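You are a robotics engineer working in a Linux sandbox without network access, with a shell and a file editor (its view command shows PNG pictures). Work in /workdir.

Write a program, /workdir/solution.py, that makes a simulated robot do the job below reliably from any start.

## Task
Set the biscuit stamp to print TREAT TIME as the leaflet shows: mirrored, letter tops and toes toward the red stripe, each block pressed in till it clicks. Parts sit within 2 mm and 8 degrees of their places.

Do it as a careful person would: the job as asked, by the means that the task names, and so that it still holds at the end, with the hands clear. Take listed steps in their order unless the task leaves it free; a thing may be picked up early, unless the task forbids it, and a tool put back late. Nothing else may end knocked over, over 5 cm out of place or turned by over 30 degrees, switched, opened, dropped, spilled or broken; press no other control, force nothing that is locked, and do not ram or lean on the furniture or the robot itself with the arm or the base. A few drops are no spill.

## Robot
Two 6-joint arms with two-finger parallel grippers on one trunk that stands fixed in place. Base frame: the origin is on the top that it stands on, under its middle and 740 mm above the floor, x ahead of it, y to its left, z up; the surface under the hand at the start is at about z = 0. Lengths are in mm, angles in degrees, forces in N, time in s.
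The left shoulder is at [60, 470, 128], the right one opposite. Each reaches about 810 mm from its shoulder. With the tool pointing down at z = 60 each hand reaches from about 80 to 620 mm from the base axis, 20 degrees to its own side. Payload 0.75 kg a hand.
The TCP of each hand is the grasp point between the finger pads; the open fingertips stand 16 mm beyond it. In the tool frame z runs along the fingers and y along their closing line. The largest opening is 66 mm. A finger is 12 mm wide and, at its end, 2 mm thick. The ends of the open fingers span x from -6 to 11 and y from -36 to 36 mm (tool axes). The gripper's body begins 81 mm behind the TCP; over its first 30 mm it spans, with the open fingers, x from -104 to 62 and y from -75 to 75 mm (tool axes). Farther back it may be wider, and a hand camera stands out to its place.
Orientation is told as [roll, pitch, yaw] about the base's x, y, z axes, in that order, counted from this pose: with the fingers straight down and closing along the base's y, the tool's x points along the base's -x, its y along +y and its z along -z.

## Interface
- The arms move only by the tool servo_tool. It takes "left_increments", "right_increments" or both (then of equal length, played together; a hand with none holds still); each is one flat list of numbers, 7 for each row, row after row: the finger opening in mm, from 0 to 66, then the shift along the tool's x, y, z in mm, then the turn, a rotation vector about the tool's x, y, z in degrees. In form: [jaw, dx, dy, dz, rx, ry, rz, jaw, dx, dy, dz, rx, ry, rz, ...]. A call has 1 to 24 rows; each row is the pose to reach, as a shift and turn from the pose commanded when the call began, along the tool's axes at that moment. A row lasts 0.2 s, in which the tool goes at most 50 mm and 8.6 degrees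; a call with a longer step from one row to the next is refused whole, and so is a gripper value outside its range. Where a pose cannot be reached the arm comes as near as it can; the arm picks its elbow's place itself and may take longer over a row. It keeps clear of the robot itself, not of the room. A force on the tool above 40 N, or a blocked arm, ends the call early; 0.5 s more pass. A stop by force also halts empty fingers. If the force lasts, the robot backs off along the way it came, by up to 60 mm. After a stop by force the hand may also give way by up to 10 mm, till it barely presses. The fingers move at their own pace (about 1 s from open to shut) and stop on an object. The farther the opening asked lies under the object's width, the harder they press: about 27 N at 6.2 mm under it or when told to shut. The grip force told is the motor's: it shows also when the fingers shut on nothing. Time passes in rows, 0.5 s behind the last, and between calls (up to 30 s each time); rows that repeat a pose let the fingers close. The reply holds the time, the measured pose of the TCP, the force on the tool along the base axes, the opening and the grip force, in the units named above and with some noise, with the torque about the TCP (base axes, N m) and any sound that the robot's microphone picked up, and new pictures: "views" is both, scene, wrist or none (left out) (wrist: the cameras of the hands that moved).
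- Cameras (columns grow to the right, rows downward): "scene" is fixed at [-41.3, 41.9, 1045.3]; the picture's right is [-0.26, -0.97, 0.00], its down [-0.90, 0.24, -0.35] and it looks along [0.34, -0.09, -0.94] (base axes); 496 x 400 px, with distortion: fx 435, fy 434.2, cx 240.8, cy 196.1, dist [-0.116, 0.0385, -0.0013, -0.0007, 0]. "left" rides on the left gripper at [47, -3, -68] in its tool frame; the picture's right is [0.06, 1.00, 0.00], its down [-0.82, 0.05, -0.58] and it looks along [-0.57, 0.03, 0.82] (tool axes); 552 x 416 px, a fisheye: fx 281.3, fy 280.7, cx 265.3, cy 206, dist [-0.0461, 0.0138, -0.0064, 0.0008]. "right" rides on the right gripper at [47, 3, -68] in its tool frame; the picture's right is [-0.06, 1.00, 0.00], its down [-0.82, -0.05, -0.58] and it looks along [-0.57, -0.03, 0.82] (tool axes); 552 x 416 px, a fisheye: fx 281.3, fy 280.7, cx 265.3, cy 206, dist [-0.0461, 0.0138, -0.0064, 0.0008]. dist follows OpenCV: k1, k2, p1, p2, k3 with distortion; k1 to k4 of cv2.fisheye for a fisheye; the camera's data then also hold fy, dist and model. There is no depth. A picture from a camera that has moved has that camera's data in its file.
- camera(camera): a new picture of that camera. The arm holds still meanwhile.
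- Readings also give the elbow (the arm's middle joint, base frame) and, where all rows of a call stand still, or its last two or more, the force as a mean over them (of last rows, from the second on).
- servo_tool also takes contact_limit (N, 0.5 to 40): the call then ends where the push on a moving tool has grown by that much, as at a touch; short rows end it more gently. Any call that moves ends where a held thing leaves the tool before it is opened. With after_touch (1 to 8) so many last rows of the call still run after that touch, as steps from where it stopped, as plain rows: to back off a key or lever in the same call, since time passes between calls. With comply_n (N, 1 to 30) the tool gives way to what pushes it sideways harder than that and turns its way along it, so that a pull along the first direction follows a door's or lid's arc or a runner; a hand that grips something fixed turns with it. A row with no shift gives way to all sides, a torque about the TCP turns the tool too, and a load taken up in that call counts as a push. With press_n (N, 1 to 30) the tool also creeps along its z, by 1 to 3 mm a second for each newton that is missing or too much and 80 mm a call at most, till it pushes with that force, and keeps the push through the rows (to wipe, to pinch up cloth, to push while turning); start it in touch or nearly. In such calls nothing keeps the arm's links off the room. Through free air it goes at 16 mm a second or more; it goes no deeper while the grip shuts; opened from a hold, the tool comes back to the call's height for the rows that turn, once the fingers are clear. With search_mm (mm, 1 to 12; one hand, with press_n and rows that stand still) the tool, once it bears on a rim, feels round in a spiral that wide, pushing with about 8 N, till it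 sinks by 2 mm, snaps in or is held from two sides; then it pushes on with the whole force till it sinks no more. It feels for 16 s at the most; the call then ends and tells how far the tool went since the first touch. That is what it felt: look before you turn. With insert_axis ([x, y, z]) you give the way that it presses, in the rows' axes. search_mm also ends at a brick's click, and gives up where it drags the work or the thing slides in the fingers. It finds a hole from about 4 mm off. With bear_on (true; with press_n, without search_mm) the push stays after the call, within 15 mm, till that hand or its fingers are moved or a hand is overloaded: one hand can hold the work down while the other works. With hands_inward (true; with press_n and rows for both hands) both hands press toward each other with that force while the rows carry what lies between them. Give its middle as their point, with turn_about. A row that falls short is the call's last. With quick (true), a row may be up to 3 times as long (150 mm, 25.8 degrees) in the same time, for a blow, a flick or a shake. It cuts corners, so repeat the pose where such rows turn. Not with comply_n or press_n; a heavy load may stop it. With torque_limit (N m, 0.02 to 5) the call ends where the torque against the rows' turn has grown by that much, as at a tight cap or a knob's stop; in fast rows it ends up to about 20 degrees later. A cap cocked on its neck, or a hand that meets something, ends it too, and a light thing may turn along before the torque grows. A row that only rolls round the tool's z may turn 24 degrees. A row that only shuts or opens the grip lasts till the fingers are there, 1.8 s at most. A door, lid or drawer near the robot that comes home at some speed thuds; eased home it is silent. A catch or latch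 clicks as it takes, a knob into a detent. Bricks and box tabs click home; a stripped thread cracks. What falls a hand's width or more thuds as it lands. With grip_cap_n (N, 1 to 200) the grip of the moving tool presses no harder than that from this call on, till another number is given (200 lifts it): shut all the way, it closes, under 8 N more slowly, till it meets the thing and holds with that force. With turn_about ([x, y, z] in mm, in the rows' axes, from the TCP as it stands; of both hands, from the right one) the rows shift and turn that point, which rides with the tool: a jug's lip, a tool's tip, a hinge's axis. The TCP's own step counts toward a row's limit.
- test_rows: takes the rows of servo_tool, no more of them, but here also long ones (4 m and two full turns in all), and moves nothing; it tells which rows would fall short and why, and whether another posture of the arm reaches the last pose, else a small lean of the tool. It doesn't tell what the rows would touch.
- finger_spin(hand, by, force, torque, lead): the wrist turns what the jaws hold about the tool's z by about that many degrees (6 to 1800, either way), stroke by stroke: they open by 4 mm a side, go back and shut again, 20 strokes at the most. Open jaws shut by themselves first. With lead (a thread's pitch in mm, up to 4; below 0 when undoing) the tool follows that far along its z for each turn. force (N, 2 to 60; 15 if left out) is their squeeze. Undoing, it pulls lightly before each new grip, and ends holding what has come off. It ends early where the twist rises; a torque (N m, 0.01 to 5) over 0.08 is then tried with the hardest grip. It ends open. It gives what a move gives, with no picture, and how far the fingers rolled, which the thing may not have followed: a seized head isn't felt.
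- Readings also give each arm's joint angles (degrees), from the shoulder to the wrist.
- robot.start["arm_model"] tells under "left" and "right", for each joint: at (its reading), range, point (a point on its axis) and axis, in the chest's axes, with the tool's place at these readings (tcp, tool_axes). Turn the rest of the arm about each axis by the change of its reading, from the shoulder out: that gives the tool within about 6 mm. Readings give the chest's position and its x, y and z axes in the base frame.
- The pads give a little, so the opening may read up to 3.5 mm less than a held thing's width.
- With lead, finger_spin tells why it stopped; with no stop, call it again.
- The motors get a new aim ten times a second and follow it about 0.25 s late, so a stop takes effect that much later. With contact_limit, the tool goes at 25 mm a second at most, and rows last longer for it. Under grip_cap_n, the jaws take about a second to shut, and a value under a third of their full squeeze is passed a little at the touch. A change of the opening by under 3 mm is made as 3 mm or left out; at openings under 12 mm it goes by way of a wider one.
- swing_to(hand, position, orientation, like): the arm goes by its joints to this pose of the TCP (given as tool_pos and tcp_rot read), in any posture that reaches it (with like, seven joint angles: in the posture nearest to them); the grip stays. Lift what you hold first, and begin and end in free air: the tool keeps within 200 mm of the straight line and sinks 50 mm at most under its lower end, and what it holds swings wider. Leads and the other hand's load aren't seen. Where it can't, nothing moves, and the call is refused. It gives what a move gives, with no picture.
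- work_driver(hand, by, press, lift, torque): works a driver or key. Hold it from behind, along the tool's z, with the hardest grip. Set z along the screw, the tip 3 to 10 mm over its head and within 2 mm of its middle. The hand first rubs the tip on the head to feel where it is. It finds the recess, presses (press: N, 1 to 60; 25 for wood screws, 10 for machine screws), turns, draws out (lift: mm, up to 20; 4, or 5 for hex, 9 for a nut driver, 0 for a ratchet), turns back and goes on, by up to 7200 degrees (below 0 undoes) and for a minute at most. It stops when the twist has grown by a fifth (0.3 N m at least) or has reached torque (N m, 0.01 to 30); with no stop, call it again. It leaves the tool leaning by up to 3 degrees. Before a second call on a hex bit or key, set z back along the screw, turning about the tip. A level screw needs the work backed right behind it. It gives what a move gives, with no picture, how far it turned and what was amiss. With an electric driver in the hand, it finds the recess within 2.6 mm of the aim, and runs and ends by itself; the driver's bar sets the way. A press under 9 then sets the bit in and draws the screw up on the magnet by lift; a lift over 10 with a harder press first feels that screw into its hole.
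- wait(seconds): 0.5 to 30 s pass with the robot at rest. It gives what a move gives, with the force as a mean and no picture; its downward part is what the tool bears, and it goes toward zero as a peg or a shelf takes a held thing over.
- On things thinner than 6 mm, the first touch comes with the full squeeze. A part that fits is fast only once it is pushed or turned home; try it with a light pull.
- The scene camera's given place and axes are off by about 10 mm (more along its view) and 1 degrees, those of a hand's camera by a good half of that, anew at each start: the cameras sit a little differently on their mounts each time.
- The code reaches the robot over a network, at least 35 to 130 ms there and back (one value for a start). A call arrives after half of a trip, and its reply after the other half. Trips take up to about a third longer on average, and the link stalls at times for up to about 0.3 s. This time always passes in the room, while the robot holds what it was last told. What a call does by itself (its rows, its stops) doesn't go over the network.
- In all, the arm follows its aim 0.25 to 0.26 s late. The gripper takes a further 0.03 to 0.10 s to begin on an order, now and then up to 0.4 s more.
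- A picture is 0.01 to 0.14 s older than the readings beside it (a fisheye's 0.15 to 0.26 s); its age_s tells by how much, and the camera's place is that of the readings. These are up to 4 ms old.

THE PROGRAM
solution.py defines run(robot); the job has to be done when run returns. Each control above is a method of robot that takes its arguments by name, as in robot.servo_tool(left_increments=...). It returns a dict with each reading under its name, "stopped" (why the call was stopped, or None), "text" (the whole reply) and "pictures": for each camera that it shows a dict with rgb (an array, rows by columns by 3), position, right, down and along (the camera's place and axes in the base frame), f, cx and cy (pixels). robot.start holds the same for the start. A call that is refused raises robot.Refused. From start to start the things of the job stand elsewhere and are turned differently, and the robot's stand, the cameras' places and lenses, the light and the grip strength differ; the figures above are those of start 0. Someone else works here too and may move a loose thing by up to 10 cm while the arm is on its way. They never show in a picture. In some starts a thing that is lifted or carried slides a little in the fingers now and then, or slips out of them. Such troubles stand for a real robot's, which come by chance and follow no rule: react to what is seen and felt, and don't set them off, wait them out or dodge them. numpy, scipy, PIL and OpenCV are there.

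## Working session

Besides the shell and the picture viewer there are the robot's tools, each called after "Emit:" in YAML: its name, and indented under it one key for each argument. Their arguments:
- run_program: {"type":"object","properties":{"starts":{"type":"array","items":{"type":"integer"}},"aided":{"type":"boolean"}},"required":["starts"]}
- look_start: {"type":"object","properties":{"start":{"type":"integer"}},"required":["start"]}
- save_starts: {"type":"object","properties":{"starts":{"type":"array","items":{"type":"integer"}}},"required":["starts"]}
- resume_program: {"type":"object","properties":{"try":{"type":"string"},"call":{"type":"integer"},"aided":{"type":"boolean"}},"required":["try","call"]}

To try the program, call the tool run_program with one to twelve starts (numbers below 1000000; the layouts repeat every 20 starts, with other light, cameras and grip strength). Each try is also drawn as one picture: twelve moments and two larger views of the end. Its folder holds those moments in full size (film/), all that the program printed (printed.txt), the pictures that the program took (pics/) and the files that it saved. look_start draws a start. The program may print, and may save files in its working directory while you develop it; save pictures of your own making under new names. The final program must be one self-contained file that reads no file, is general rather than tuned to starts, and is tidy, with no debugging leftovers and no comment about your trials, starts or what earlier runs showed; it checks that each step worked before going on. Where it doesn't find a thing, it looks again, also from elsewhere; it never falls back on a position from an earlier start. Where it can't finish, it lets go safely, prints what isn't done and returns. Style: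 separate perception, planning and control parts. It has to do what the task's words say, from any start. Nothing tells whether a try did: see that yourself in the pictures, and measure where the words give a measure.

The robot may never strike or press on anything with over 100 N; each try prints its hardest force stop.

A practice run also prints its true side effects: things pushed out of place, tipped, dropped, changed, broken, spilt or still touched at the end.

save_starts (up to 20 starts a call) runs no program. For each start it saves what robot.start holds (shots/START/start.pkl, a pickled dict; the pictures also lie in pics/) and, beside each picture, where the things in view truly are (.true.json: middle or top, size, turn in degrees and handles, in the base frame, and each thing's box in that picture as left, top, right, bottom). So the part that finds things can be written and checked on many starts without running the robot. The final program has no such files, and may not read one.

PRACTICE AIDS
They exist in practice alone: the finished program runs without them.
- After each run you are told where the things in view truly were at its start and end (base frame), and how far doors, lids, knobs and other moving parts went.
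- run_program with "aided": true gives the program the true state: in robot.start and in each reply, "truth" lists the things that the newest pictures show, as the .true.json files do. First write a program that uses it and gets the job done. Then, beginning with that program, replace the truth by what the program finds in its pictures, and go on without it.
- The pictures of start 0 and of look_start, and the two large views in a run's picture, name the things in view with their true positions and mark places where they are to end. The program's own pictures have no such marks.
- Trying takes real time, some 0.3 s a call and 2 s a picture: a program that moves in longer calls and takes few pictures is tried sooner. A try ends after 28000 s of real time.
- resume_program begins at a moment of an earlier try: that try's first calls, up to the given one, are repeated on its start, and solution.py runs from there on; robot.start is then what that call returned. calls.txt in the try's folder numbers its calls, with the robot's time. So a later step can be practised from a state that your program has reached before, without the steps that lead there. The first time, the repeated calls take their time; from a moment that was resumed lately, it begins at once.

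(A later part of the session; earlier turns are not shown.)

```bash
cd /workdir && ls -la . src dev && cat mk.sh && cat src/a_head.py src/b_models.py
```

```text
.:
total 52
drwxr-xr-x  9 agent agent 4096 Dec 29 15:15 .
drwxr-xr-x 22 root  root  4096 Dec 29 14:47 ..
drwxr-xr-x  2 agent agent 4096 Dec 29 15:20 dev
-rwxr-xr-x  1 agent agent   44 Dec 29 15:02 mk.sh
-rw-r--r--  1 agent agent  458 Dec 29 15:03 mont.py
drwxr-xr-x  2 agent agent 4096 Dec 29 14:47 pics
drwxr-xr-x  8 agent agent 4096 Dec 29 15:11 runs
drwxr-xr-x 22 agent agent 4096 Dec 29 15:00 shots
-rw-r--r--  1 agent agent 2997 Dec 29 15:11 solution.py
drwxr-xr-x  2 agent agent 4096 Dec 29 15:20 src
drwxr-xr-x  3 agent agent 4096 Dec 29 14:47 start0
-rw-r--r--  1 agent agent  245 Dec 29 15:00 up.py
drwxr-xr-x  2 agent agent 4096 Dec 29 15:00 v

dev:
total 208
drwxr-xr-x 2 agent agent  4096 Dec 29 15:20 .
drwxr-xr-x 9 agent agent  4096 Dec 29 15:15 ..
-rw-r--r-- 1 agent agent 38528 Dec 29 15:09 D.npy
-rw-r--r-- 1 agent agent  1284 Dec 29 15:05 Ts003.pkl
-rw-r--r-- 1 agent agent 78091 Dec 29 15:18 cal.pkl
-rw-r--r-- 1 agent agent  1478 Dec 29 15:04 cam.py
-rw-r--r-- 1 agent agent   929 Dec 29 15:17 common.py
-rw-r--r-- 1 agent agent   622 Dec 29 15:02 e1.py
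-rw-r--r-- 1 agent agent   805 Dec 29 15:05 e2.py
-rw-r--r-- 1 agent agent  1102 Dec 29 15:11 e3.py
-rw-r--r-- 1 agent agent  1319 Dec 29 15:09 kin.py
-rw-r--r-- 1 agent agent   489 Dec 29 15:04 t1.py
-rw-r--r-- 1 agent agent  1313 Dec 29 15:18 t10.py
-rw-r--r-- 1 agent agent   379 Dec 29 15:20 t11.py
-rw-r--r-- 1 agent agent  3207 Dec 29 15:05 t2.py
-rw-r--r-- 1 agent agent   332 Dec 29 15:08 t3.py
-rw-r--r-- 1 agent agent  1747 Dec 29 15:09 t4.py
-rw-r--r-- 1 agent agent  1112 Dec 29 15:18 t5.py
-rw-r--r-- 1 agent agent   477 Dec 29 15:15 t6.py
-rw-r--r-- 1 agent agent   591 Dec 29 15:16 t7.py
-rw-r--r-- 1 agent agent  3842 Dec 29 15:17 t8.py
-rw-r--r-- 1 agent agent   541 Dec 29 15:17 t9.py
-rw-r--r-- 1 agent agent   669 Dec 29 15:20 trace.py
-rw-r--r-- 1 agent agent  1971 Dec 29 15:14 xlib.py

src:
total 60
drwxr-xr-x 2 agent agent 4096 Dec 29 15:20 .
drwxr-xr-x 9 agent agent 4096 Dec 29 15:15 ..
-rw-r--r-- 1 agent agent 2566 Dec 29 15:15 a_head.py
-rw-r--r-- 1 agent agent 1121 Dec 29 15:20 b_models.py
-rw-r--r-- 1 agent agent 8316 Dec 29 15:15 c_picture.py
-rw-r--r-- 1 agent agent 4400 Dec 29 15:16 d_bar.py
-rw-r--r-- 1 agent agent 2524 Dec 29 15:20 e_fingers.py
-rw-r--r-- 1 agent agent 6230 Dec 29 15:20 h_kin.py
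-rw-r--r-- 1 agent agent 1186 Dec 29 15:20 i_paths.py
-rw-r--r-- 1 agent agent 6494 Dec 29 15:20 k_arm.py
#!/bin/bash
cat "$@" > /workdir/solution.py
"""Set the biscuit stamp to print TREAT TIME.

Parts of this file: geometry and part models, perception, arm calibration,
planning, control, and the job itself (run).  Lengths are in mm, angles in degrees.
"""
import itertools
import re

import cv2
import numpy as np
from scipy.optimize import least_squares

# =============================================================================
# Geometry
# =============================================================================

X, Y, Z = np.eye(3)
FINGERS_DOWN = np.diag([-1.0, 1.0, -1.0])


def turn(vector):
    """Rotation matrix of a rotation vector."""
    return cv2.Rodrigues(np.radians(np.asarray(vector, float)))[0]


def turn_vector(matrix):
    """Rotation vector of a rotation matrix."""
    skew = np.array([matrix[2, 1] - matrix[1, 2], matrix[0, 2] - matrix[2, 0], matrix[1, 0] - matrix[0, 1]]) / 2
    sine, cosine = np.linalg.norm(skew), (np.trace(matrix) - 1) / 2
    if cosine < -0.9:
        return np.degrees(cv2.Rodrigues(np.ascontiguousarray(matrix))[0].ravel())
    return np.degrees(skew * (np.arctan2(sine, cosine) / sine if sine > 1e-12 else 1.0))


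def pose(position=(0, 0, 0), rotation=None):
    result = np.eye(4)
    result[:3, 3] = position
    if rotation is not None:
        result[:3, :3] = rotation
    return result


def twist(six):
    """Pose from a shift and a rotation vector."""
    return pose(six[:3], turn(six[3:]))


def untwist(frame):
    return np.r_[frame[:3, 3], turn_vector(frame[:3, :3])]


def inverse(frame):
    return pose(-frame[:3, :3].T @ frame[:3, 3], frame[:3, :3].T)


def carry(frame, points):
    return np.asarray(points, float) @ frame[:3, :3].T + frame[:3, 3]


def shifted(frame, shift):
    return pose(frame[:3, 3] + shift, frame[:3, :3])


def unit(vectors):
    return vectors / (np.linalg.norm(vectors, axis=-1, keepdims=True) + 1e-12)


def nearest_rotation(matrix):
    u, _, v = np.linalg.svd(matrix)
    return u @ v


def heading(vector):
    return np.degrees(np.arctan2(vector[1], vector[0]))


def wrap(angle):
    return (angle + 180) % 360 - 180


def distance(a, b):
    return float(np.linalg.norm(a[:3, 3] - b[:3, 3]))


def angle_between(a, b):
    return float(np.linalg.norm(turn_vector(a[:3, :3].T @ b[:3, :3])))


def box_corners(low, high):
    return np.array(list(itertools.product(*zip(low, high))), float)


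def tool_pose(position, yaw, lean=0.0):
    """Fingers down, turned by yaw; a positive lean lifts the side of the hand camera."""
    return pose(position, turn(yaw * Z) @ FINGERS_DOWN @ turn(lean * Y))


# =============================================================================
# The parts
# =============================================================================

# Bar frame: x along the row of pockets, y toward the red stripe, z up, origin on the middle of its top.
PITCH, POCKET, POCKET_DEPTH = 18.0, (14.75, 20.8), 8.0
BAR_HALF, STRIPE_FROM, BAR_TOP, BOARD_TOP = (113.0, 19.0), 13.4, 43.0, 12.0
BOARD_IN_BAR = ((-320.0, -108.0), (320.0, 212.0))
# The leaflet's row as seen from above, left to right with the stripe on top.
ROW = ("paw", "E", "M", "I", "T", "bone", "T", "A", "E", "R", "T", "paw")

# Block frame: as the bar's when the block is set; origin in the middle of its head.
HEAD = (np.array([-8.5, -12.0, -7.0]), np.array([8.5, 12.0, 7.0]))
FOOT = (np.array([-7.0, -10.0, -15.0]), np.array([7.0, 10.0, -7.0]))
GLYPH_TOP = 10.0
GLYPH_BOX = box_corners((-7.0, -10.0, 7.0), (7.0, 10.0, GLYPH_TOP))


def pocket_x(index):
    return (index - (len(ROW) - 1) / 2) * PITCH


def seat(index):
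    """Pose, in the bar's frame, of a block that is set."""
    return pose([pocket_x(index), 0, -HEAD[0][2]])
```

```bash
cd /workdir && cat src/c_picture.py src/d_bar.py
```

```text
# =============================================================================
# Perception
# =============================================================================

class Picture:
    """One picture with its lens.  `frame` is the best known pose of the camera in the base frame."""

    def __init__(self, data):
        self.rgb = np.ascontiguousarray(np.asarray(data["rgb"])[..., :3], dtype=np.float32)
        self.smooth = cv2.GaussianBlur(self.rgb, (0, 0), 0.7)
        self.size = np.array(self.rgb.shape[1::-1])
        self.focal = np.array([data["f"], data.get("fy", data["f"])], float)
        self.centre = np.array([data["cx"], data["cy"]], float)
        self.fisheye = data.get("model") == "fisheye"
        self.dist = np.asarray(data.get("dist", np.zeros(5)), float)
        axes = np.array([data["right"], data["down"], data["along"]], float).T
        self.told = pose(data["position"], nearest_rotation(axes))
        self.frame = self.told
        self.hidden = np.zeros(self.rgb.shape[:2], np.uint8)
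        if self.fisheye:
            self.hidden[:] = 1
            cv2.circle(self.hidden, tuple(int(c) for c in self.size // 2), int(0.5 * self.size[0]), 0, -1)

    def project(self, points):
        """Pixels of points given in the camera's frame."""
        k, flat, depth = self.dist, points[..., :2], points[..., 2:]
        if self.fisheye:
            radius = np.linalg.norm(flat, axis=-1, keepdims=True) + 1e-9
            theta = np.arctan2(radius, depth)
            t2 = np.minimum(theta * theta, 2.0)
            return flat * (theta * (1 + t2 * (k[0] + t2 * (k[1] + t2 * (k[2] + t2 * k[3])))) / radius) \
                * self.focal + self.centre
        flat = flat / np.maximum(depth, 1e-3)
        a, b = flat[..., 0], flat[..., 1]
        r2 = a * a + b * b
        gain = 1 + r2 * (k[0] + r2 * (k[1] + r2 * k[4]))
        bent = np.stack([a * gain + 2 * k[2] * a * b + k[3] * (r2 + 2 * a * a),
                         b * gain + k[2] * (r2 + 2 * b * b) + 2 * k[3] * a * b], -1)
        return bent * self.focal + self.centre

    def pixels(self, points):
        """Pixels of points given in the base frame."""
        return self.project(carry(inverse(self.frame), points))

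    def rays(self, pixels):
        """Directions, in the camera's frame, of pixels."""
        pixels = np.asarray(pixels, float).reshape(-1, 1, 2)
        lens = np.array([[self.focal[0], 0, self.centre[0]], [0, self.focal[1], self.centre[1]], [0, 0, 1]])
        undo = cv2.fisheye.undistortPoints if self.fisheye else cv2.undistortPoints
        flat = undo(pixels, lens, self.dist).reshape(-1, 2)
        return unit(np.c_[flat, np.ones(len(flat))])

    def on_level(self, pixels, height):
        """Where the rays of pixels meet a level plane."""
        rays, eye = self.rays(pixels) @ self.frame[:3, :3].T, self.frame[:3, 3]
        return eye + rays * ((height - eye[2]) / np.minimum(rays[:, 2:], -1e-3))

    def sample(self, pixels, image=None):
        image = self.smooth if image is None else image
        pixels = np.asarray(pixels, np.float32)
        return cv2.remap(image, pixels[..., 0], pixels[..., 1], cv2.INTER_LINEAR, borderMode=cv2.BORDER_REPLICATE)

    def shows(self, pixels, hidden=None, rim=3):
        hidden = self.hidden if hidden is None else hidden
        inside = ((pixels >= rim) & (pixels < self.size - 1 - rim)).all(-1)
        index = np.clip(np.rint(pixels), 0, self.size - 1).astype(int)
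        return inside & (hidden[index[..., 1], index[..., 0]] == 0)

    def cover(self, mask, points, margin=0):
        """Mark the outline of a convex body (points in the camera's frame) in a mask."""
        if (points[:, 2] > -0.5 * np.linalg.norm(points, axis=1)).all():
            hull = cv2.convexHull(np.rint(self.project(points)).astype(np.int32))
            cv2.fillConvexPoly(mask, hull, 1)
            if margin:
                cv2.polylines(mask, [hull], True, 1, 2 * margin + 1)

    def flatten(self, plane, xs, ys):
        """The picture as it lies on the xy plane of a frame (given in the camera's frame), and what shows."""
        grid = np.stack([*np.meshgrid(xs, ys), np.zeros((len(ys), len(xs)))], -1)
        pixels = self.project(carry(plane, grid))
        return self.sample(pixels), self.shows(pixels)


class Edges:
    """Points on the edges of a model, each with the edge's direction and the side that faces outward."""

    def __init__(self, lines, spacing):
        points, along, outward, line_of = [], [], [], []
        for number, (start, end, out) in enumerate(lines):
            start, end = np.asarray(start, float), np.asarray(end, float)
            count = max(2, round(np.linalg.norm(end - start) / spacing))
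            for share in (np.arange(count) + 0.5) / count:
                points.append(start + share * (end - start))
                along.append(unit(end - start))
                outward.append(out)
                line_of.append(number)
        self.points, self.along = np.array(points), np.array(along)
        self.outward, self.line = np.array(outward, float), np.array(line_of)

    def in_picture(self, picture, frame, chosen=slice(None)):
        """Pixels of the points and the edges' outward normals in the picture."""
        points = self.points[chosen]
        pixels = picture.project(carry(frame, points))
        along = unit(picture.project(carry(frame, points + 0.1 * self.along[chosen])) - pixels)
        normals = along[:, ::-1] * [-1, 1]
        out = picture.project(carry(frame, points + 0.1 * self.outward[chosen])) - pixels
        return pixels, normals * np.where((normals * out).sum(1) < 0, -1, 1)[:, None]


def find_steps(picture, pixels, normals, reach, strength):
    """Along each normal, the offset and size of the best step; strength() rates colour gradients."""
    offsets = np.arange(-np.ceil(2 * reach) - 2, np.ceil(2 * reach) + 3) / 2
    colours = picture.sample(pixels[:, None] + offsets[None, :, None] * normals[:, None])
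    size = strength(colours[:, 2:] - colours[:, :-2], colours[:, 1:-1])
    inner = size[:, 1:-1]
    peaks = np.where((inner >= size[:, :-2]) & (inner >= size[:, 2:]), inner, 0)
    best = (np.sqrt(np.maximum(peaks, 0)) / (1 + 0.7 * (offsets[2:-2] / reach) ** 2)).argmax(1)
    rows = np.arange(len(best))
    before, top, after = size[rows, best], size[rows, best + 1], size[rows, best + 2]
    refined = np.clip(0.25 * (before - after) / np.minimum(before - 2 * top + after, -1e-6), -0.25, 0.25)
    return offsets[best + 2] + refined, peaks[rows, best]


class Fit:
    """A model's pose in the camera's frame and how well the picture bears it out."""

    def __init__(self, frame, support=0.0, count=0, information=None):
        self.frame, self.support, self.count, self.information = frame, support, count, information


def fit_edges(picture, edges, frame, visible, strength, floor, reaches, prior, spread):
    """Move a model until its edges lie on the picture's.

    visible(frame) picks the edge points that show; the pose is held toward `prior`
    with `spread` (mm and degrees about the model's own axes).
    """
    stiffness = np.diag(1 / np.asarray(spread, float) ** 2)
    nudges = [twist(1e-2 * step) for step in np.eye(6)]
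    for reach in reaches:
        chosen = np.flatnonzero(visible(frame))
        if len(chosen) < 12:
            return Fit(frame)
        points = edges.points[chosen]
        pixels, normals = edges.in_picture(picture, frame, chosen)
        offset, size = find_steps(picture, pixels, normals, reach, strength)
        found = size > floor
        slope = np.stack([((picture.project(carry(frame @ nudge, points)) - pixels) * normals).sum(1) / 1e-2
                          for nudge in nudges], 1)
        drift, step = untwist(inverse(prior) @ frame), np.zeros(6)
        for scale in (0.7 * reach, 0.4 * reach, max(0.25 * reach, 0.4)):
            weight = found / (1 + ((offset - slope @ step) / scale) ** 2) ** 2 / max(0.5, 0.3 * reach) ** 2
            information = (slope.T * weight) @ slope
            step = np.linalg.solve(information + stiffness, (slope.T * weight) @ offset - stiffness @ drift)
        frame = frame @ twist(step)
    good = found & (np.abs(offset - slope @ step) < 0.8)
    return Fit(frame, good.mean(), int(good.sum()), information)


# ---- the bar ----------------------------------------------------------------

def bar_edges():
    lines = []
    (w, h), (half_x, half_y) = np.array(POCKET) / 2, BAR_HALF
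    for index in range(len(ROW)):
        x = pocket_x(index)
        for side in (-1, 1):
            lines.append(([x + side * w, -h + 1.5, 0], [x + side * w, h - 1.5, 0], -side * X))
            lines.append(([x - w + 1.5, side * h, 0], [x + w - 1.5, side * h, 0], -side * Y))
    lines.append(([-half_x + 2, -half_y, 0], [half_x - 2, -half_y, 0], -Y))
    lines.append(([-half_x + 2, STRIPE_FROM, 0], [half_x - 2, STRIPE_FROM, 0], Y))
    for side in (-1, 1):
        for _ in range(2):
            lines.append(([side * half_x, -half_y + 1, 0], [side * half_x, STRIPE_FROM - 1, 0], side * X))
    return Edges(lines, 3.0)


BAR_EDGES = bar_edges()


def blue_falls(gradient, colour):
    """The grey frame is bluer than the wood, the stripe and the board around it."""
    return -gradient[..., 2] / (colour[..., 2].max(1, keepdims=True) + 25)


def redness(rgb):
    return (rgb[..., 0] - 1.6 * rgb[..., 1] + 0.6 * rgb[..., 2]) / (rgb.sum(-1) / 3 + 20)


def bar_pattern(xs, ys):
    """How blue and how red the bar's top is, seen straight from above."""
    x, y = np.meshgrid(xs, ys)
    top = (np.abs(x) < BAR_HALF[0]) & (np.abs(y) < BAR_HALF[1])
    pockets = (np.abs(x % PITCH - PITCH / 2) < POCKET[0] / 2) & (np.abs(y) < POCKET[1] / 2) & (np.abs(x) < 6 * PITCH)
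    stripe = top & (y > STRIPE_FROM)
    return np.stack([top & ~pockets & ~stripe, stripe], -1).astype(np.float32)


def bar_places(picture, guess, span, yaws, count):
    """Likely poses of the bar (camera frame) on the level of `guess`, within `span` of it."""
    cell = 1.5
    half = np.array([84, 18])
    pattern = cv2.GaussianBlur(bar_pattern(*(np.arange(-n, n + 1) * cell for n in half)), (0, 0), 1.2)
    pattern -= pattern.mean((0, 1))
    room = np.ceil(np.array(span) / cell).astype(int)
    places = []
    for yaw in yaws:
        plane = guess @ pose(rotation=turn(yaw * Z))
        flat, shown = picture.flatten(plane, *(np.arange(-n, n + 1) * cell for n in half + room))
        blue = flat[..., 2] / (cv2.blur(flat[..., 2], (31, 31)) + 10)
        cues = np.stack([np.clip(blue - 1, -0.6, 0.8), np.clip(redness(flat) - 0.25, 0, 0.6) * 2], -1)
        match = cv2.matchTemplate((cues * shown[..., None]).astype(np.float32), pattern, cv2.TM_CCORR)
        peaks = np.argwhere((match == cv2.dilate(match, np.ones((5, 5), np.uint8))) & (match > 0.7 * match.max()))
        places += [(match[r, c], plane @ pose([(c - room[0]) * cell, (r - room[1]) * cell, 0])) for r, c in peaks]
    places.sort(key=lambda place: -place[0])
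    return [frame for _, frame in places[:count]]


def fit_bar(picture, guess, filled=(), held=None, rough=False):
    """Pose of the bar in the camera's frame, from a guess; set blocks and a held one hide parts of it."""
    hidden = picture.hidden.copy()
    if held is not None:
        cover_block(picture, hidden, held, 4)

    def refine(start, reaches, spread):
        mask = hidden.copy()
        for index in filled:
            picture.cover(mask, carry(start @ seat(index), box_corners(HEAD[0], HEAD[1])), 2)
            picture.cover(mask, carry(start @ seat(index), GLYPH_BOX), 2)

        def visible(frame):
            points = carry(frame, BAR_EDGES.points)
            steep = np.abs(unit(points) @ frame[:3, 2]) > 0.3
            return steep & picture.shows(picture.project(points), mask)

        scale = picture.focal[0] / np.linalg.norm(carry(start, BAR_EDGES.points), axis=1).min()
        reaches = [max(1.5, scale * mm) for mm in reaches]
        return fit_edges(picture, BAR_EDGES, start, visible, blue_falls, 0.035, reaches, start, spread)

    if rough:
        fits = [refine(start, (5, 5, 4, 3, 2, 1.5, 1, 0.5), (20, 20, 20, 4, 4, 4))
                for start in bar_places(picture, guess, (45, 45), np.arange(-9, 10, 3), 5)]
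        if not fits:
            return Fit(guess)
        guess = max(fits, key=lambda fit: fit.count).frame
        fits = [refine(guess @ pose(step * PITCH * X), (2, 1.2, 0.7), (6, 6, 6, 2, 2, 2)) for step in (0, -1, 1)]
        guess = max(fits, key=lambda fit: 2 * fit.count - fit.count / max(fit.support, 0.01)).frame
    fit = refine(guess, (3, 2, 1.2, 0.7), (6, 6, 6, 2, 2, 2))
    return refine(fit.frame, (0.7, 0.5), (6, 6, 6, 2, 2, 2))
```

```bash
cd /workdir && cat src/e_fingers.py src/h_kin.py src/i_paths.py
```

```text
# ---- the fingers ------------------------------------------------------------

# Outline of the finger on the +y side when the jaws are shut (tool frame): its end, outer ridge and inner edge.
FINGER_LINES = (((8.7, 0.0, 16.0), (-1.6, 0.0, 16.1), 8),
                ((8.7, 0.8, 16.0), (16.2, 17.25, -22.0), 25),
                ((-1.6, 0.0, 16.1), (-22.0, 5.55, -42.0), 25))
FINGER_END = np.array([3.5, 0.0, 16.0])


def finger_outline(opening):
    points = np.vstack([np.add(a, np.linspace(0.1, 0.9, count)[:, None] * np.subtract(b, a))
                        for a, b, count in FINGER_LINES]) + opening / 2 * Y
    return np.vstack([points, points * [1, -1, 1]])


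def find_mount(pictures, opening, told):
    """Pose of the hand camera in the tool frame, from where the fingers show in its pictures."""
    ridges = 0
    for picture in pictures:
        slopes = [cv2.Sobel(picture.smooth, cv2.CV_32F, *order) for order in ((1, 0), (0, 1))]
        ridges = ridges + np.minimum(sum((slope * slope).sum(-1) for slope in slopes), 120.0 ** 2) ** 0.25
    lens, outline = pictures[0], finger_outline(opening)
    across = np.arange(-13, 13.1, 1.0)
    shifts = np.array(list(itertools.product(across, across, np.arange(-30, 30.1, 2.0)))) @ told[:3, :3].T
    for blur, cell in ((2.0, 0.4), (1.0, 0.15), (0.6, 0.0)):
        image = cv2.GaussianBlur(ridges, (0, 0), blur) - cv2.GaussianBlur(ridges, (0, 0), 4 * blur + 2)
        scores = np.concatenate([lens.sample(lens.project(carry(inverse(told), outline - part[:, None])), image).mean(1)
                                 for part in np.array_split(shifts, 8)])
        best = shifts[scores.argmax()]
        shifts = best + cell * np.array(list(itertools.product(range(-4, 5), repeat=3)))
    return shifted(told, best)


def cover_fingers(picture, mount, opening):
    """Mark the parts of a hand camera's picture that the fingers hide."""
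    (apex, corner, _), (ridge, knee, _), (_, inner, _) = (map(np.array, line) for line in FINGER_LINES)
    knee, inner = ridge + 1.25 * (knee - ridge), corner + 1.3 * (inner - corner)
    path = [inner, corner, apex, ridge, knee, (24, 34, -36), (24, 70, -36), (-30, 70, -60)]
    path = np.vstack([np.linspace(a, b, 8) for a, b in zip(path, path[1:] + path[:1])]) + opening / 2 * Y
    for side in (1, -1):
        outline = np.rint(picture.project(carry(inverse(mount), path * [1, side, 1]))).astype(np.int32)
        cv2.fillPoly(picture.hidden, [outline], 1)
        cv2.polylines(picture.hidden, [outline], True, 1, 5)


# =============================================================================
# The arm's model and its calibration
# =============================================================================

JOINTS = [0, 1, 3, 4, 5, 6]     # the third of the seven readings is a joint that this arm doesn't have


class Kinematics:
    def __init__(self, start, hand):
        model = start["arm_model"][hand]
        chest = pose(start["chest position"], nearest_rotation(np.array(start["chest axes"], float).T))
        self.at = np.array(model["at"], float)[JOINTS]
        self.limits = np.array(model["range"], float)[JOINTS]
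        self.points = carry(chest, np.array(model["point"])[JOINTS])
        self.axes = unit(np.array(model["axis"], float)[JOINTS] @ chest[:3, :3].T)
        self.tool = chest @ pose(model["tcp"], nearest_rotation(np.array(model["tool_axes"], float).T))
        self.shoulder = self.points[1]
        self._cross = np.array([np.cross(np.eye(3), axis) for axis in self.axes])

    def chain(self, joints):
        """The tool's pose, and a point on each joint's axis with that axis."""
        angles = np.radians(joints - self.at)[:, None, None]
        turns = np.eye(3) + np.sin(angles) * self._cross + (1 - np.cos(angles)) * (self._cross @ self._cross)
        rotation, shift, points, axes = np.eye(3), np.zeros(3), np.empty((6, 3)), np.empty((6, 3))
        for j in range(6):
            points[j], axes[j] = rotation @ self.points[j] + shift, rotation @ self.axes[j]
            rotation = rotation @ turns[j]
            shift = points[j] - rotation @ self.points[j]
        return pose(shift, rotation) @ self.tool, points, axes

    def forward(self, joints):
        return self.chain(joints)[0]

    def linearise(self, joints, target):
        """The Jacobian at these joint angles and what is left to go to the target, in base axes."""
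        tool, points, axes = self.chain(joints)
        arms = tool[:3, 3] - points
        sweep = axes[:, [1, 2, 0]] * arms[:, [2, 0, 1]] - axes[:, [2, 0, 1]] * arms[:, [1, 2, 0]]
        gap = np.r_[target[:3, 3] - tool[:3, 3], turn_vector(target[:3, :3] @ tool[:3, :3].T)]
        return np.vstack([np.radians(sweep).T, axes.T]), gap

    def solve(self, target, seed):
        """Joint angles near the seed that give the target pose, or None."""
        joints = np.array(seed, float)
        for _ in range(25):
            jacobian, gap = self.linearise(joints, target)
            if np.abs(gap).max() < 2e-3:
                return joints
            step = np.linalg.solve(jacobian.T @ jacobian + 1e-6 * np.eye(6), jacobian.T @ gap)
            joints += step * min(1.0, 25 / np.abs(step).max())
        return None

    def posture(self, target):
        """Joint angles for a pose, with the elbow up and the wrist bent down, or None."""
        wrist = target[:3, 3] - np.linalg.norm(self.tool[:3, 3] - self.points[4]) * target[:3, 2] - self.shoulder
        upper, lower = np.linalg.norm(self.points[[2, 4]] - self.points[[1, 2]], axis=1)
        if not 130 < np.linalg.norm(wrist) < upper + lower - 12:
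            return None
        flex = 2 * np.degrees(np.arccos(np.linalg.norm(wrist) / (upper + lower)))
        seed = np.array([heading(wrist) * self.axes[0, 2], 70 - flex / 2, flex + 11, 0, 80, 0])
        twisted = self.forward(seed)[:3, :3].T @ target[:3, :3]
        seed[5] = heading(twisted[:, 1] * [1, -1, 1]) - 90
        seed[5] = wrap(-seed[5] * np.sign(self.axes[5] @ self.tool[:3, 2]) + 180)
        joints = self.solve(target, seed)
        if joints is not None:
            joints[3:] = wrap(joints[3:])
        return joints if self.comfortable(joints) else None

    def comfortable(self, joints, margin=6.0):
        """Clear of the joints' limits, of the stretched elbow and of the straight wrist."""
        return joints is not None and bool(
            (joints > self.limits[:, 0] + margin).all() and (joints < self.limits[:, 1] - margin).all()
            and joints[2] > 24 + margin and joints[4] > 18 + margin and abs(joints[3]) < 110 - margin)


class Calibration:
    """Offsets of the joints' readings and of the camera's mount, fitted to views of the bar."""

    SPREAD = np.r_[[2.5] * 6, [0.7] * 3]
    SLACK = np.diag(np.r_[[0.5] * 3, [0.12] * 3] ** 2)

    def __init__(self, kinematics, mount):
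        self.kinematics, self.seen_mount = kinematics, mount
        self.values, self.views = np.zeros(9), []

    @property
    def offsets(self):
        return self.values[:6]

    def mount(self, values=None):
        """The mount's error is a turn about the finger ends, whose place in the picture is known."""
        values = self.values if values is None else values
        return pose(FINGER_END, turn(values[6:])) @ pose(-FINGER_END) @ self.seen_mount

    def camera(self, joints, values=None):
        values = self.values if values is None else values
        return self.kinematics.forward(joints + values[:6]) @ self.mount(values)

    def add(self, joints, fit):
        covariance = 6 * np.linalg.inv(fit.information + 1e-3 * np.eye(6)) + self.SLACK
        self.views.append((joints, fit.frame, np.linalg.cholesky(np.linalg.inv(covariance)).T))

    def residuals(self, values, bar):
        misses = [weight @ untwist(inverse(self.camera(joints, values) @ seen) @ bar)
                  for joints, seen, weight in self.views]
        return np.concatenate(misses + [values / self.SPREAD])


def level_pose(x, y, yaw, height=BAR_TOP):
    return pose([x, y, height], turn(yaw * Z))


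def calibrate(calibrations, bar):
    """Fit both arms' calibrations and the bar's pose together; returns that pose."""
    def residuals(values):
        frame = level_pose(*values[:3])
        return np.concatenate([calibration.residuals(part, frame)
                               for calibration, part in zip(calibrations, values[3:].reshape(-1, 9))])

    first = np.concatenate([[bar[0, 3], bar[1, 3], heading(bar[:3, 0])]] + [c.values for c in calibrations])
    values = least_squares(residuals, first, loss="soft_l1", f_scale=2.0, max_nfev=12).x
    for calibration, part in zip(calibrations, values[3:].reshape(-1, 9)):
        calibration.values = part
    return level_pose(*values[:3])


# =============================================================================
# Planning
# =============================================================================

def tool_yaw(tool):
    return heading(tool[:3, 1]) - 90


def straight_path(kinematics, joints, target, step=25.0):
    """Joint angles along a straight line to a pose, turning the way that the wrist allows, or None."""
    start = kinematics.forward(joints)
    swing = wrap(tool_yaw(target) - tool_yaw(start))
    for yaw in (swing, swing - 360 * np.sign(swing)):
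        rest = turn_vector(start[:3, :3].T @ turn(-yaw * Z) @ target[:3, :3])
        count = int(max(1, np.ceil(distance(start, target) / step), np.ceil(np.hypot(yaw, np.linalg.norm(rest)) / 6.0)))
        path = [joints]
        for share in np.arange(1, count + 1) / count:
            between = pose(start[:3, 3] + share * (target[:3, 3] - start[:3, 3]),
                           turn(share * yaw * Z) @ start[:3, :3] @ turn(share * rest))
            path.append(kinematics.solve(between, path[-1]))
            if not kinematics.comfortable(path[-1], 1.0):
                break
        else:
            return path[1:]
    return None
```

```bash
cd /workdir && cat src/k_arm.py dev/trace.py dev/common.py
```

```text
# =============================================================================
# Control
# =============================================================================

class Trouble(Exception):
    """A step didn't work; the job looks again and goes on if it can."""


OPEN = 66.0
FRICTION_LAG = np.array([0.25, 0.8, 0.55, 0.3, 0.4, 0.3])     # degrees that each joint trails its aim, at first


def told_pose(reply, hand):
    roll, pitch, yaw = reply[hand + "_tcp_rot"]
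    return pose(reply[hand + "_tool_pos"], turn(yaw * Z) @ turn(pitch * Y) @ turn(roll * X) @ FINGERS_DOWN)


class Arm:
    """One arm, moved in true base coordinates, with its joints' friction made up for."""

    def __init__(self, robot, hand):
        self.robot, self.hand = robot, hand
        self.side = 1 if hand == "left" else -1
        self.kinematics = Kinematics(robot.start, hand)
        first = Picture(robot.start["pictures"][hand])
        self.mounts = [inverse(told_pose(robot.start, hand)) @ first.told]
        self.calibration = Calibration(self.kinematics, self.mounts[0])
        self.jaw = min(OPEN, robot.start[hand + "_opening"])
        self.lag = {1: FRICTION_LAG.copy(), -1: -FRICTION_LAG}
        self.sounds = []
        self._read(robot.start)
        self.aim = self.joints.copy()

    # ---- readings ----

    def _read(self, reply):
        joints = np.array(reply[self.hand + "_joint angles"], float)[JOINTS]
        jacobian, gap = self.kinematics.linearise(joints, told_pose(reply, self.hand))
        weighted = jacobian.T / np.r_[[0.2] * 3, [0.06] * 3] ** 2
        self.joints = joints + np.linalg.solve(weighted @ jacobian + np.eye(6) / 0.035 ** 2, weighted @ gap)
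        self.opening = reply[self.hand + "_opening"]
        self.force = np.array(reply[self.hand + "_force"], float)
        self.reply = reply

    @property
    def true_joints(self):
        return self.joints + self.calibration.offsets

    @property
    def tool(self):
        return self.kinematics.forward(self.true_joints)

    def look(self):
        """A picture from the hand's camera, placed by the calibration, with the fingers masked."""
        self._send([self.aim], views="wrist")
        picture = Picture(self.reply["pictures"][self.hand])
        picture.joints, picture.tool = self.joints, self.tool
        picture.frame = self.calibration.camera(self.joints)
        cover_fingers(picture, self.calibration.mount(), self.opening)
        return picture

    # ---- moves ----

    def _send(self, aims, jaws=None, **options):
        """One call through these joint aims; returns whether it ran to its end."""
        base = inverse(self.kinematics.forward(self.aim))
        jaws = [self.jaw] * len(aims) if jaws is None else jaws
        rows = [float(value) for jaw, aim in zip(jaws, aims)
                for value in (jaw, *untwist(base @ self.kinematics.forward(aim)))]
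        before = self.joints
        self._read(self.robot.servo_tool(**{self.hand + "_increments": rows}, **options))
        self.jaw = jaws[-1]
        trace("call", self, aims, options)
        if self.reply["stopped"] or "press_n" in options:
            self.aim = self.joints.copy()
            return not self.reply["stopped"]
        self.aim = np.array(aims[-1])
        return True

    def _learn_lag(self, before, ways):
        """Note how far each joint that was sent one way came to rest behind its aim."""
        trail = self.aim - self.joints
        for j, way in enumerate(ways):
            if way:
                moved = (self.joints[j] - before[j]) * way > 0.06
                if moved or trail[j] * way > self.lag[way][j] * way:
                    self.lag[way][j] += (0.7 if moved else 1.0) * (trail[j] - self.lag[way][j])
                    width = np.clip((self.lag[way][j] - self.lag[-way][j]) * way, FRICTION_LAG[j], 3.5 * FRICTION_LAG[j])
                    self.lag[-way][j] = self.lag[way][j] - way * width
        middle = (self.lag[1] + self.lag[-1]) / 2
        self.aim = self.aim - middle
        self.lag = {way: lag - middle for way, lag in self.lag.items()}

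    def _lead(self, ways):
        return np.where(ways > 0, self.lag[1], np.where(ways < 0, self.lag[-1], 0.0))

    def follow(self, path, jaw=None, **options):
        """Go through true joint angles, one a row; returns whether the end was reached unhindered."""
        if jaw is not None:
            self.jaw = jaw
        path = np.array(path) - self.calibration.offsets
        last, ways, aims = self.joints, np.zeros(6, int), []
        turned = self.joints.copy()
        for joints in path:
            change = np.where(np.abs(joints - last) > 0.04, np.sign(joints - last), 0).astype(int)
            turned = np.where((change != 0) & (change != ways), last, turned)
            ways = np.where(change != 0, change, ways)
            last = np.where(change != 0, joints, last)
            aims.append(joints + self._lead(ways))
        aims.append(aims[-1])
        for part in np.array_split(np.array(aims), -(-len(aims) // 20)):
            if not self._send(part, **options):
                return False
        self._learn_lag(turned, ways)
        return True

    def line(self, target, step=25.0, **options):
        """Go straight to a pose."""
        path = straight_path(self.kinematics, self.true_joints, target, step)
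        if path is None:
            raise Trouble(f"the {self.hand} arm can't reach a pose on its way")
        return self.follow(path, **options)

    def settle(self, target, within=0.8, tries=4):
        """Close in on a pose that is near; the light wrist joints take what is left sideways."""
        for _ in range(tries):
            jacobian, gap = self.kinematics.linearise(self.true_joints, target)
            if np.linalg.norm(gap[:2]) < within and abs(gap[2]) < 1.5 * within and np.abs(gap[3:]).max() < 1.0:
                return True
            weighted = jacobian.T / np.array([0.2, 0.2, 0.4, 0.5, 0.5, 0.3]) ** 2
            step = np.linalg.solve(weighted @ jacobian + np.diag(1 / np.array([0.15, 0.15, 0.25, 1, 1, 1]) ** 2)
                                   / (1 + np.linalg.norm(gap) ** 2), weighted @ gap)
            if not self.follow([self.true_joints + step]):
                return False
        return False

    def grip(self, jaw, **options):
        """Open or shut the jaws with the arm at rest."""
        self.aim, rest = self.aim, self.joints.copy()
        return self._send([rest] * 3, jaws=[jaw] * 3, **options)


import pickle as _pk, time as _tm
def lp(*a):
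    with open('out.txt','a') as f: print(*[np.round(x,2) if isinstance(x,(np.ndarray,float,np.floating)) else x for x in a],file=f)
def dump(tag,obj):
    with open('trace.pkl','ab') as f: _pk.dump((tag,obj),f)
def trace(kind,*a):
    if kind=='call':
        arm,aims,opt=a
        r={k:v for k,v in arm.reply.items() if k not in('pictures',)}
        dump('call',dict(hand=arm.hand,aims=np.array(aims),opt=opt,reply=r,joints=arm.joints,cal=arm.calibration.values,mount=arm.calibration.seen_mount,pics=list(arm.reply.get('pictures',{}))))
    else: lp(kind,*a)
np.set_printoptions(precision=2,suppress=True,linewidth=170)
import sys,glob,pickle,json,time
for f in sorted(glob.glob('/workdir/src/*.py')):
    exec(compile(open(f).read(),f,'exec'))
np.set_printoptions(precision=2,suppress=True,linewidth=170)
def loadpic(f):
    d=json.load(open(f[:-4]+'.json')); d['rgb']=cv2.imread(f)[...,::-1].copy(); return Picture(d)
def bgr(p): return np.ascontiguousarray(np.clip(p.rgb[...,::-1],0,255).astype(np.uint8))
def grid(ims,cols):
    ims=list(ims)
    while len(ims)%cols: ims.append(ims[0]*0)
    return np.vstack([np.hstack(ims[i:i+cols]) for i in range(0,len(ims),cols)])
def dots(im,px,s=1,col=(0,255,0),off=(0,0)):
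    for u in px:
        if abs(u).max()<5000: cv2.circle(im,tuple(np.rint(((u-off+.5)*s-.5)*8).astype(int)),6,col,-1,cv2.LINE_AA,3)
def toolT(o,h):
    r=o[h+'_tcp_rot'];return pose(o[h+'_tool_pos'],turn(r[2]*Z)@turn(r[1]*Y)@turn(r[0]*X)@FINGERS_DOWN)
def start(s): return pickle.load(open(f'/workdir/shots/{s}/start.pkl','rb'))
```

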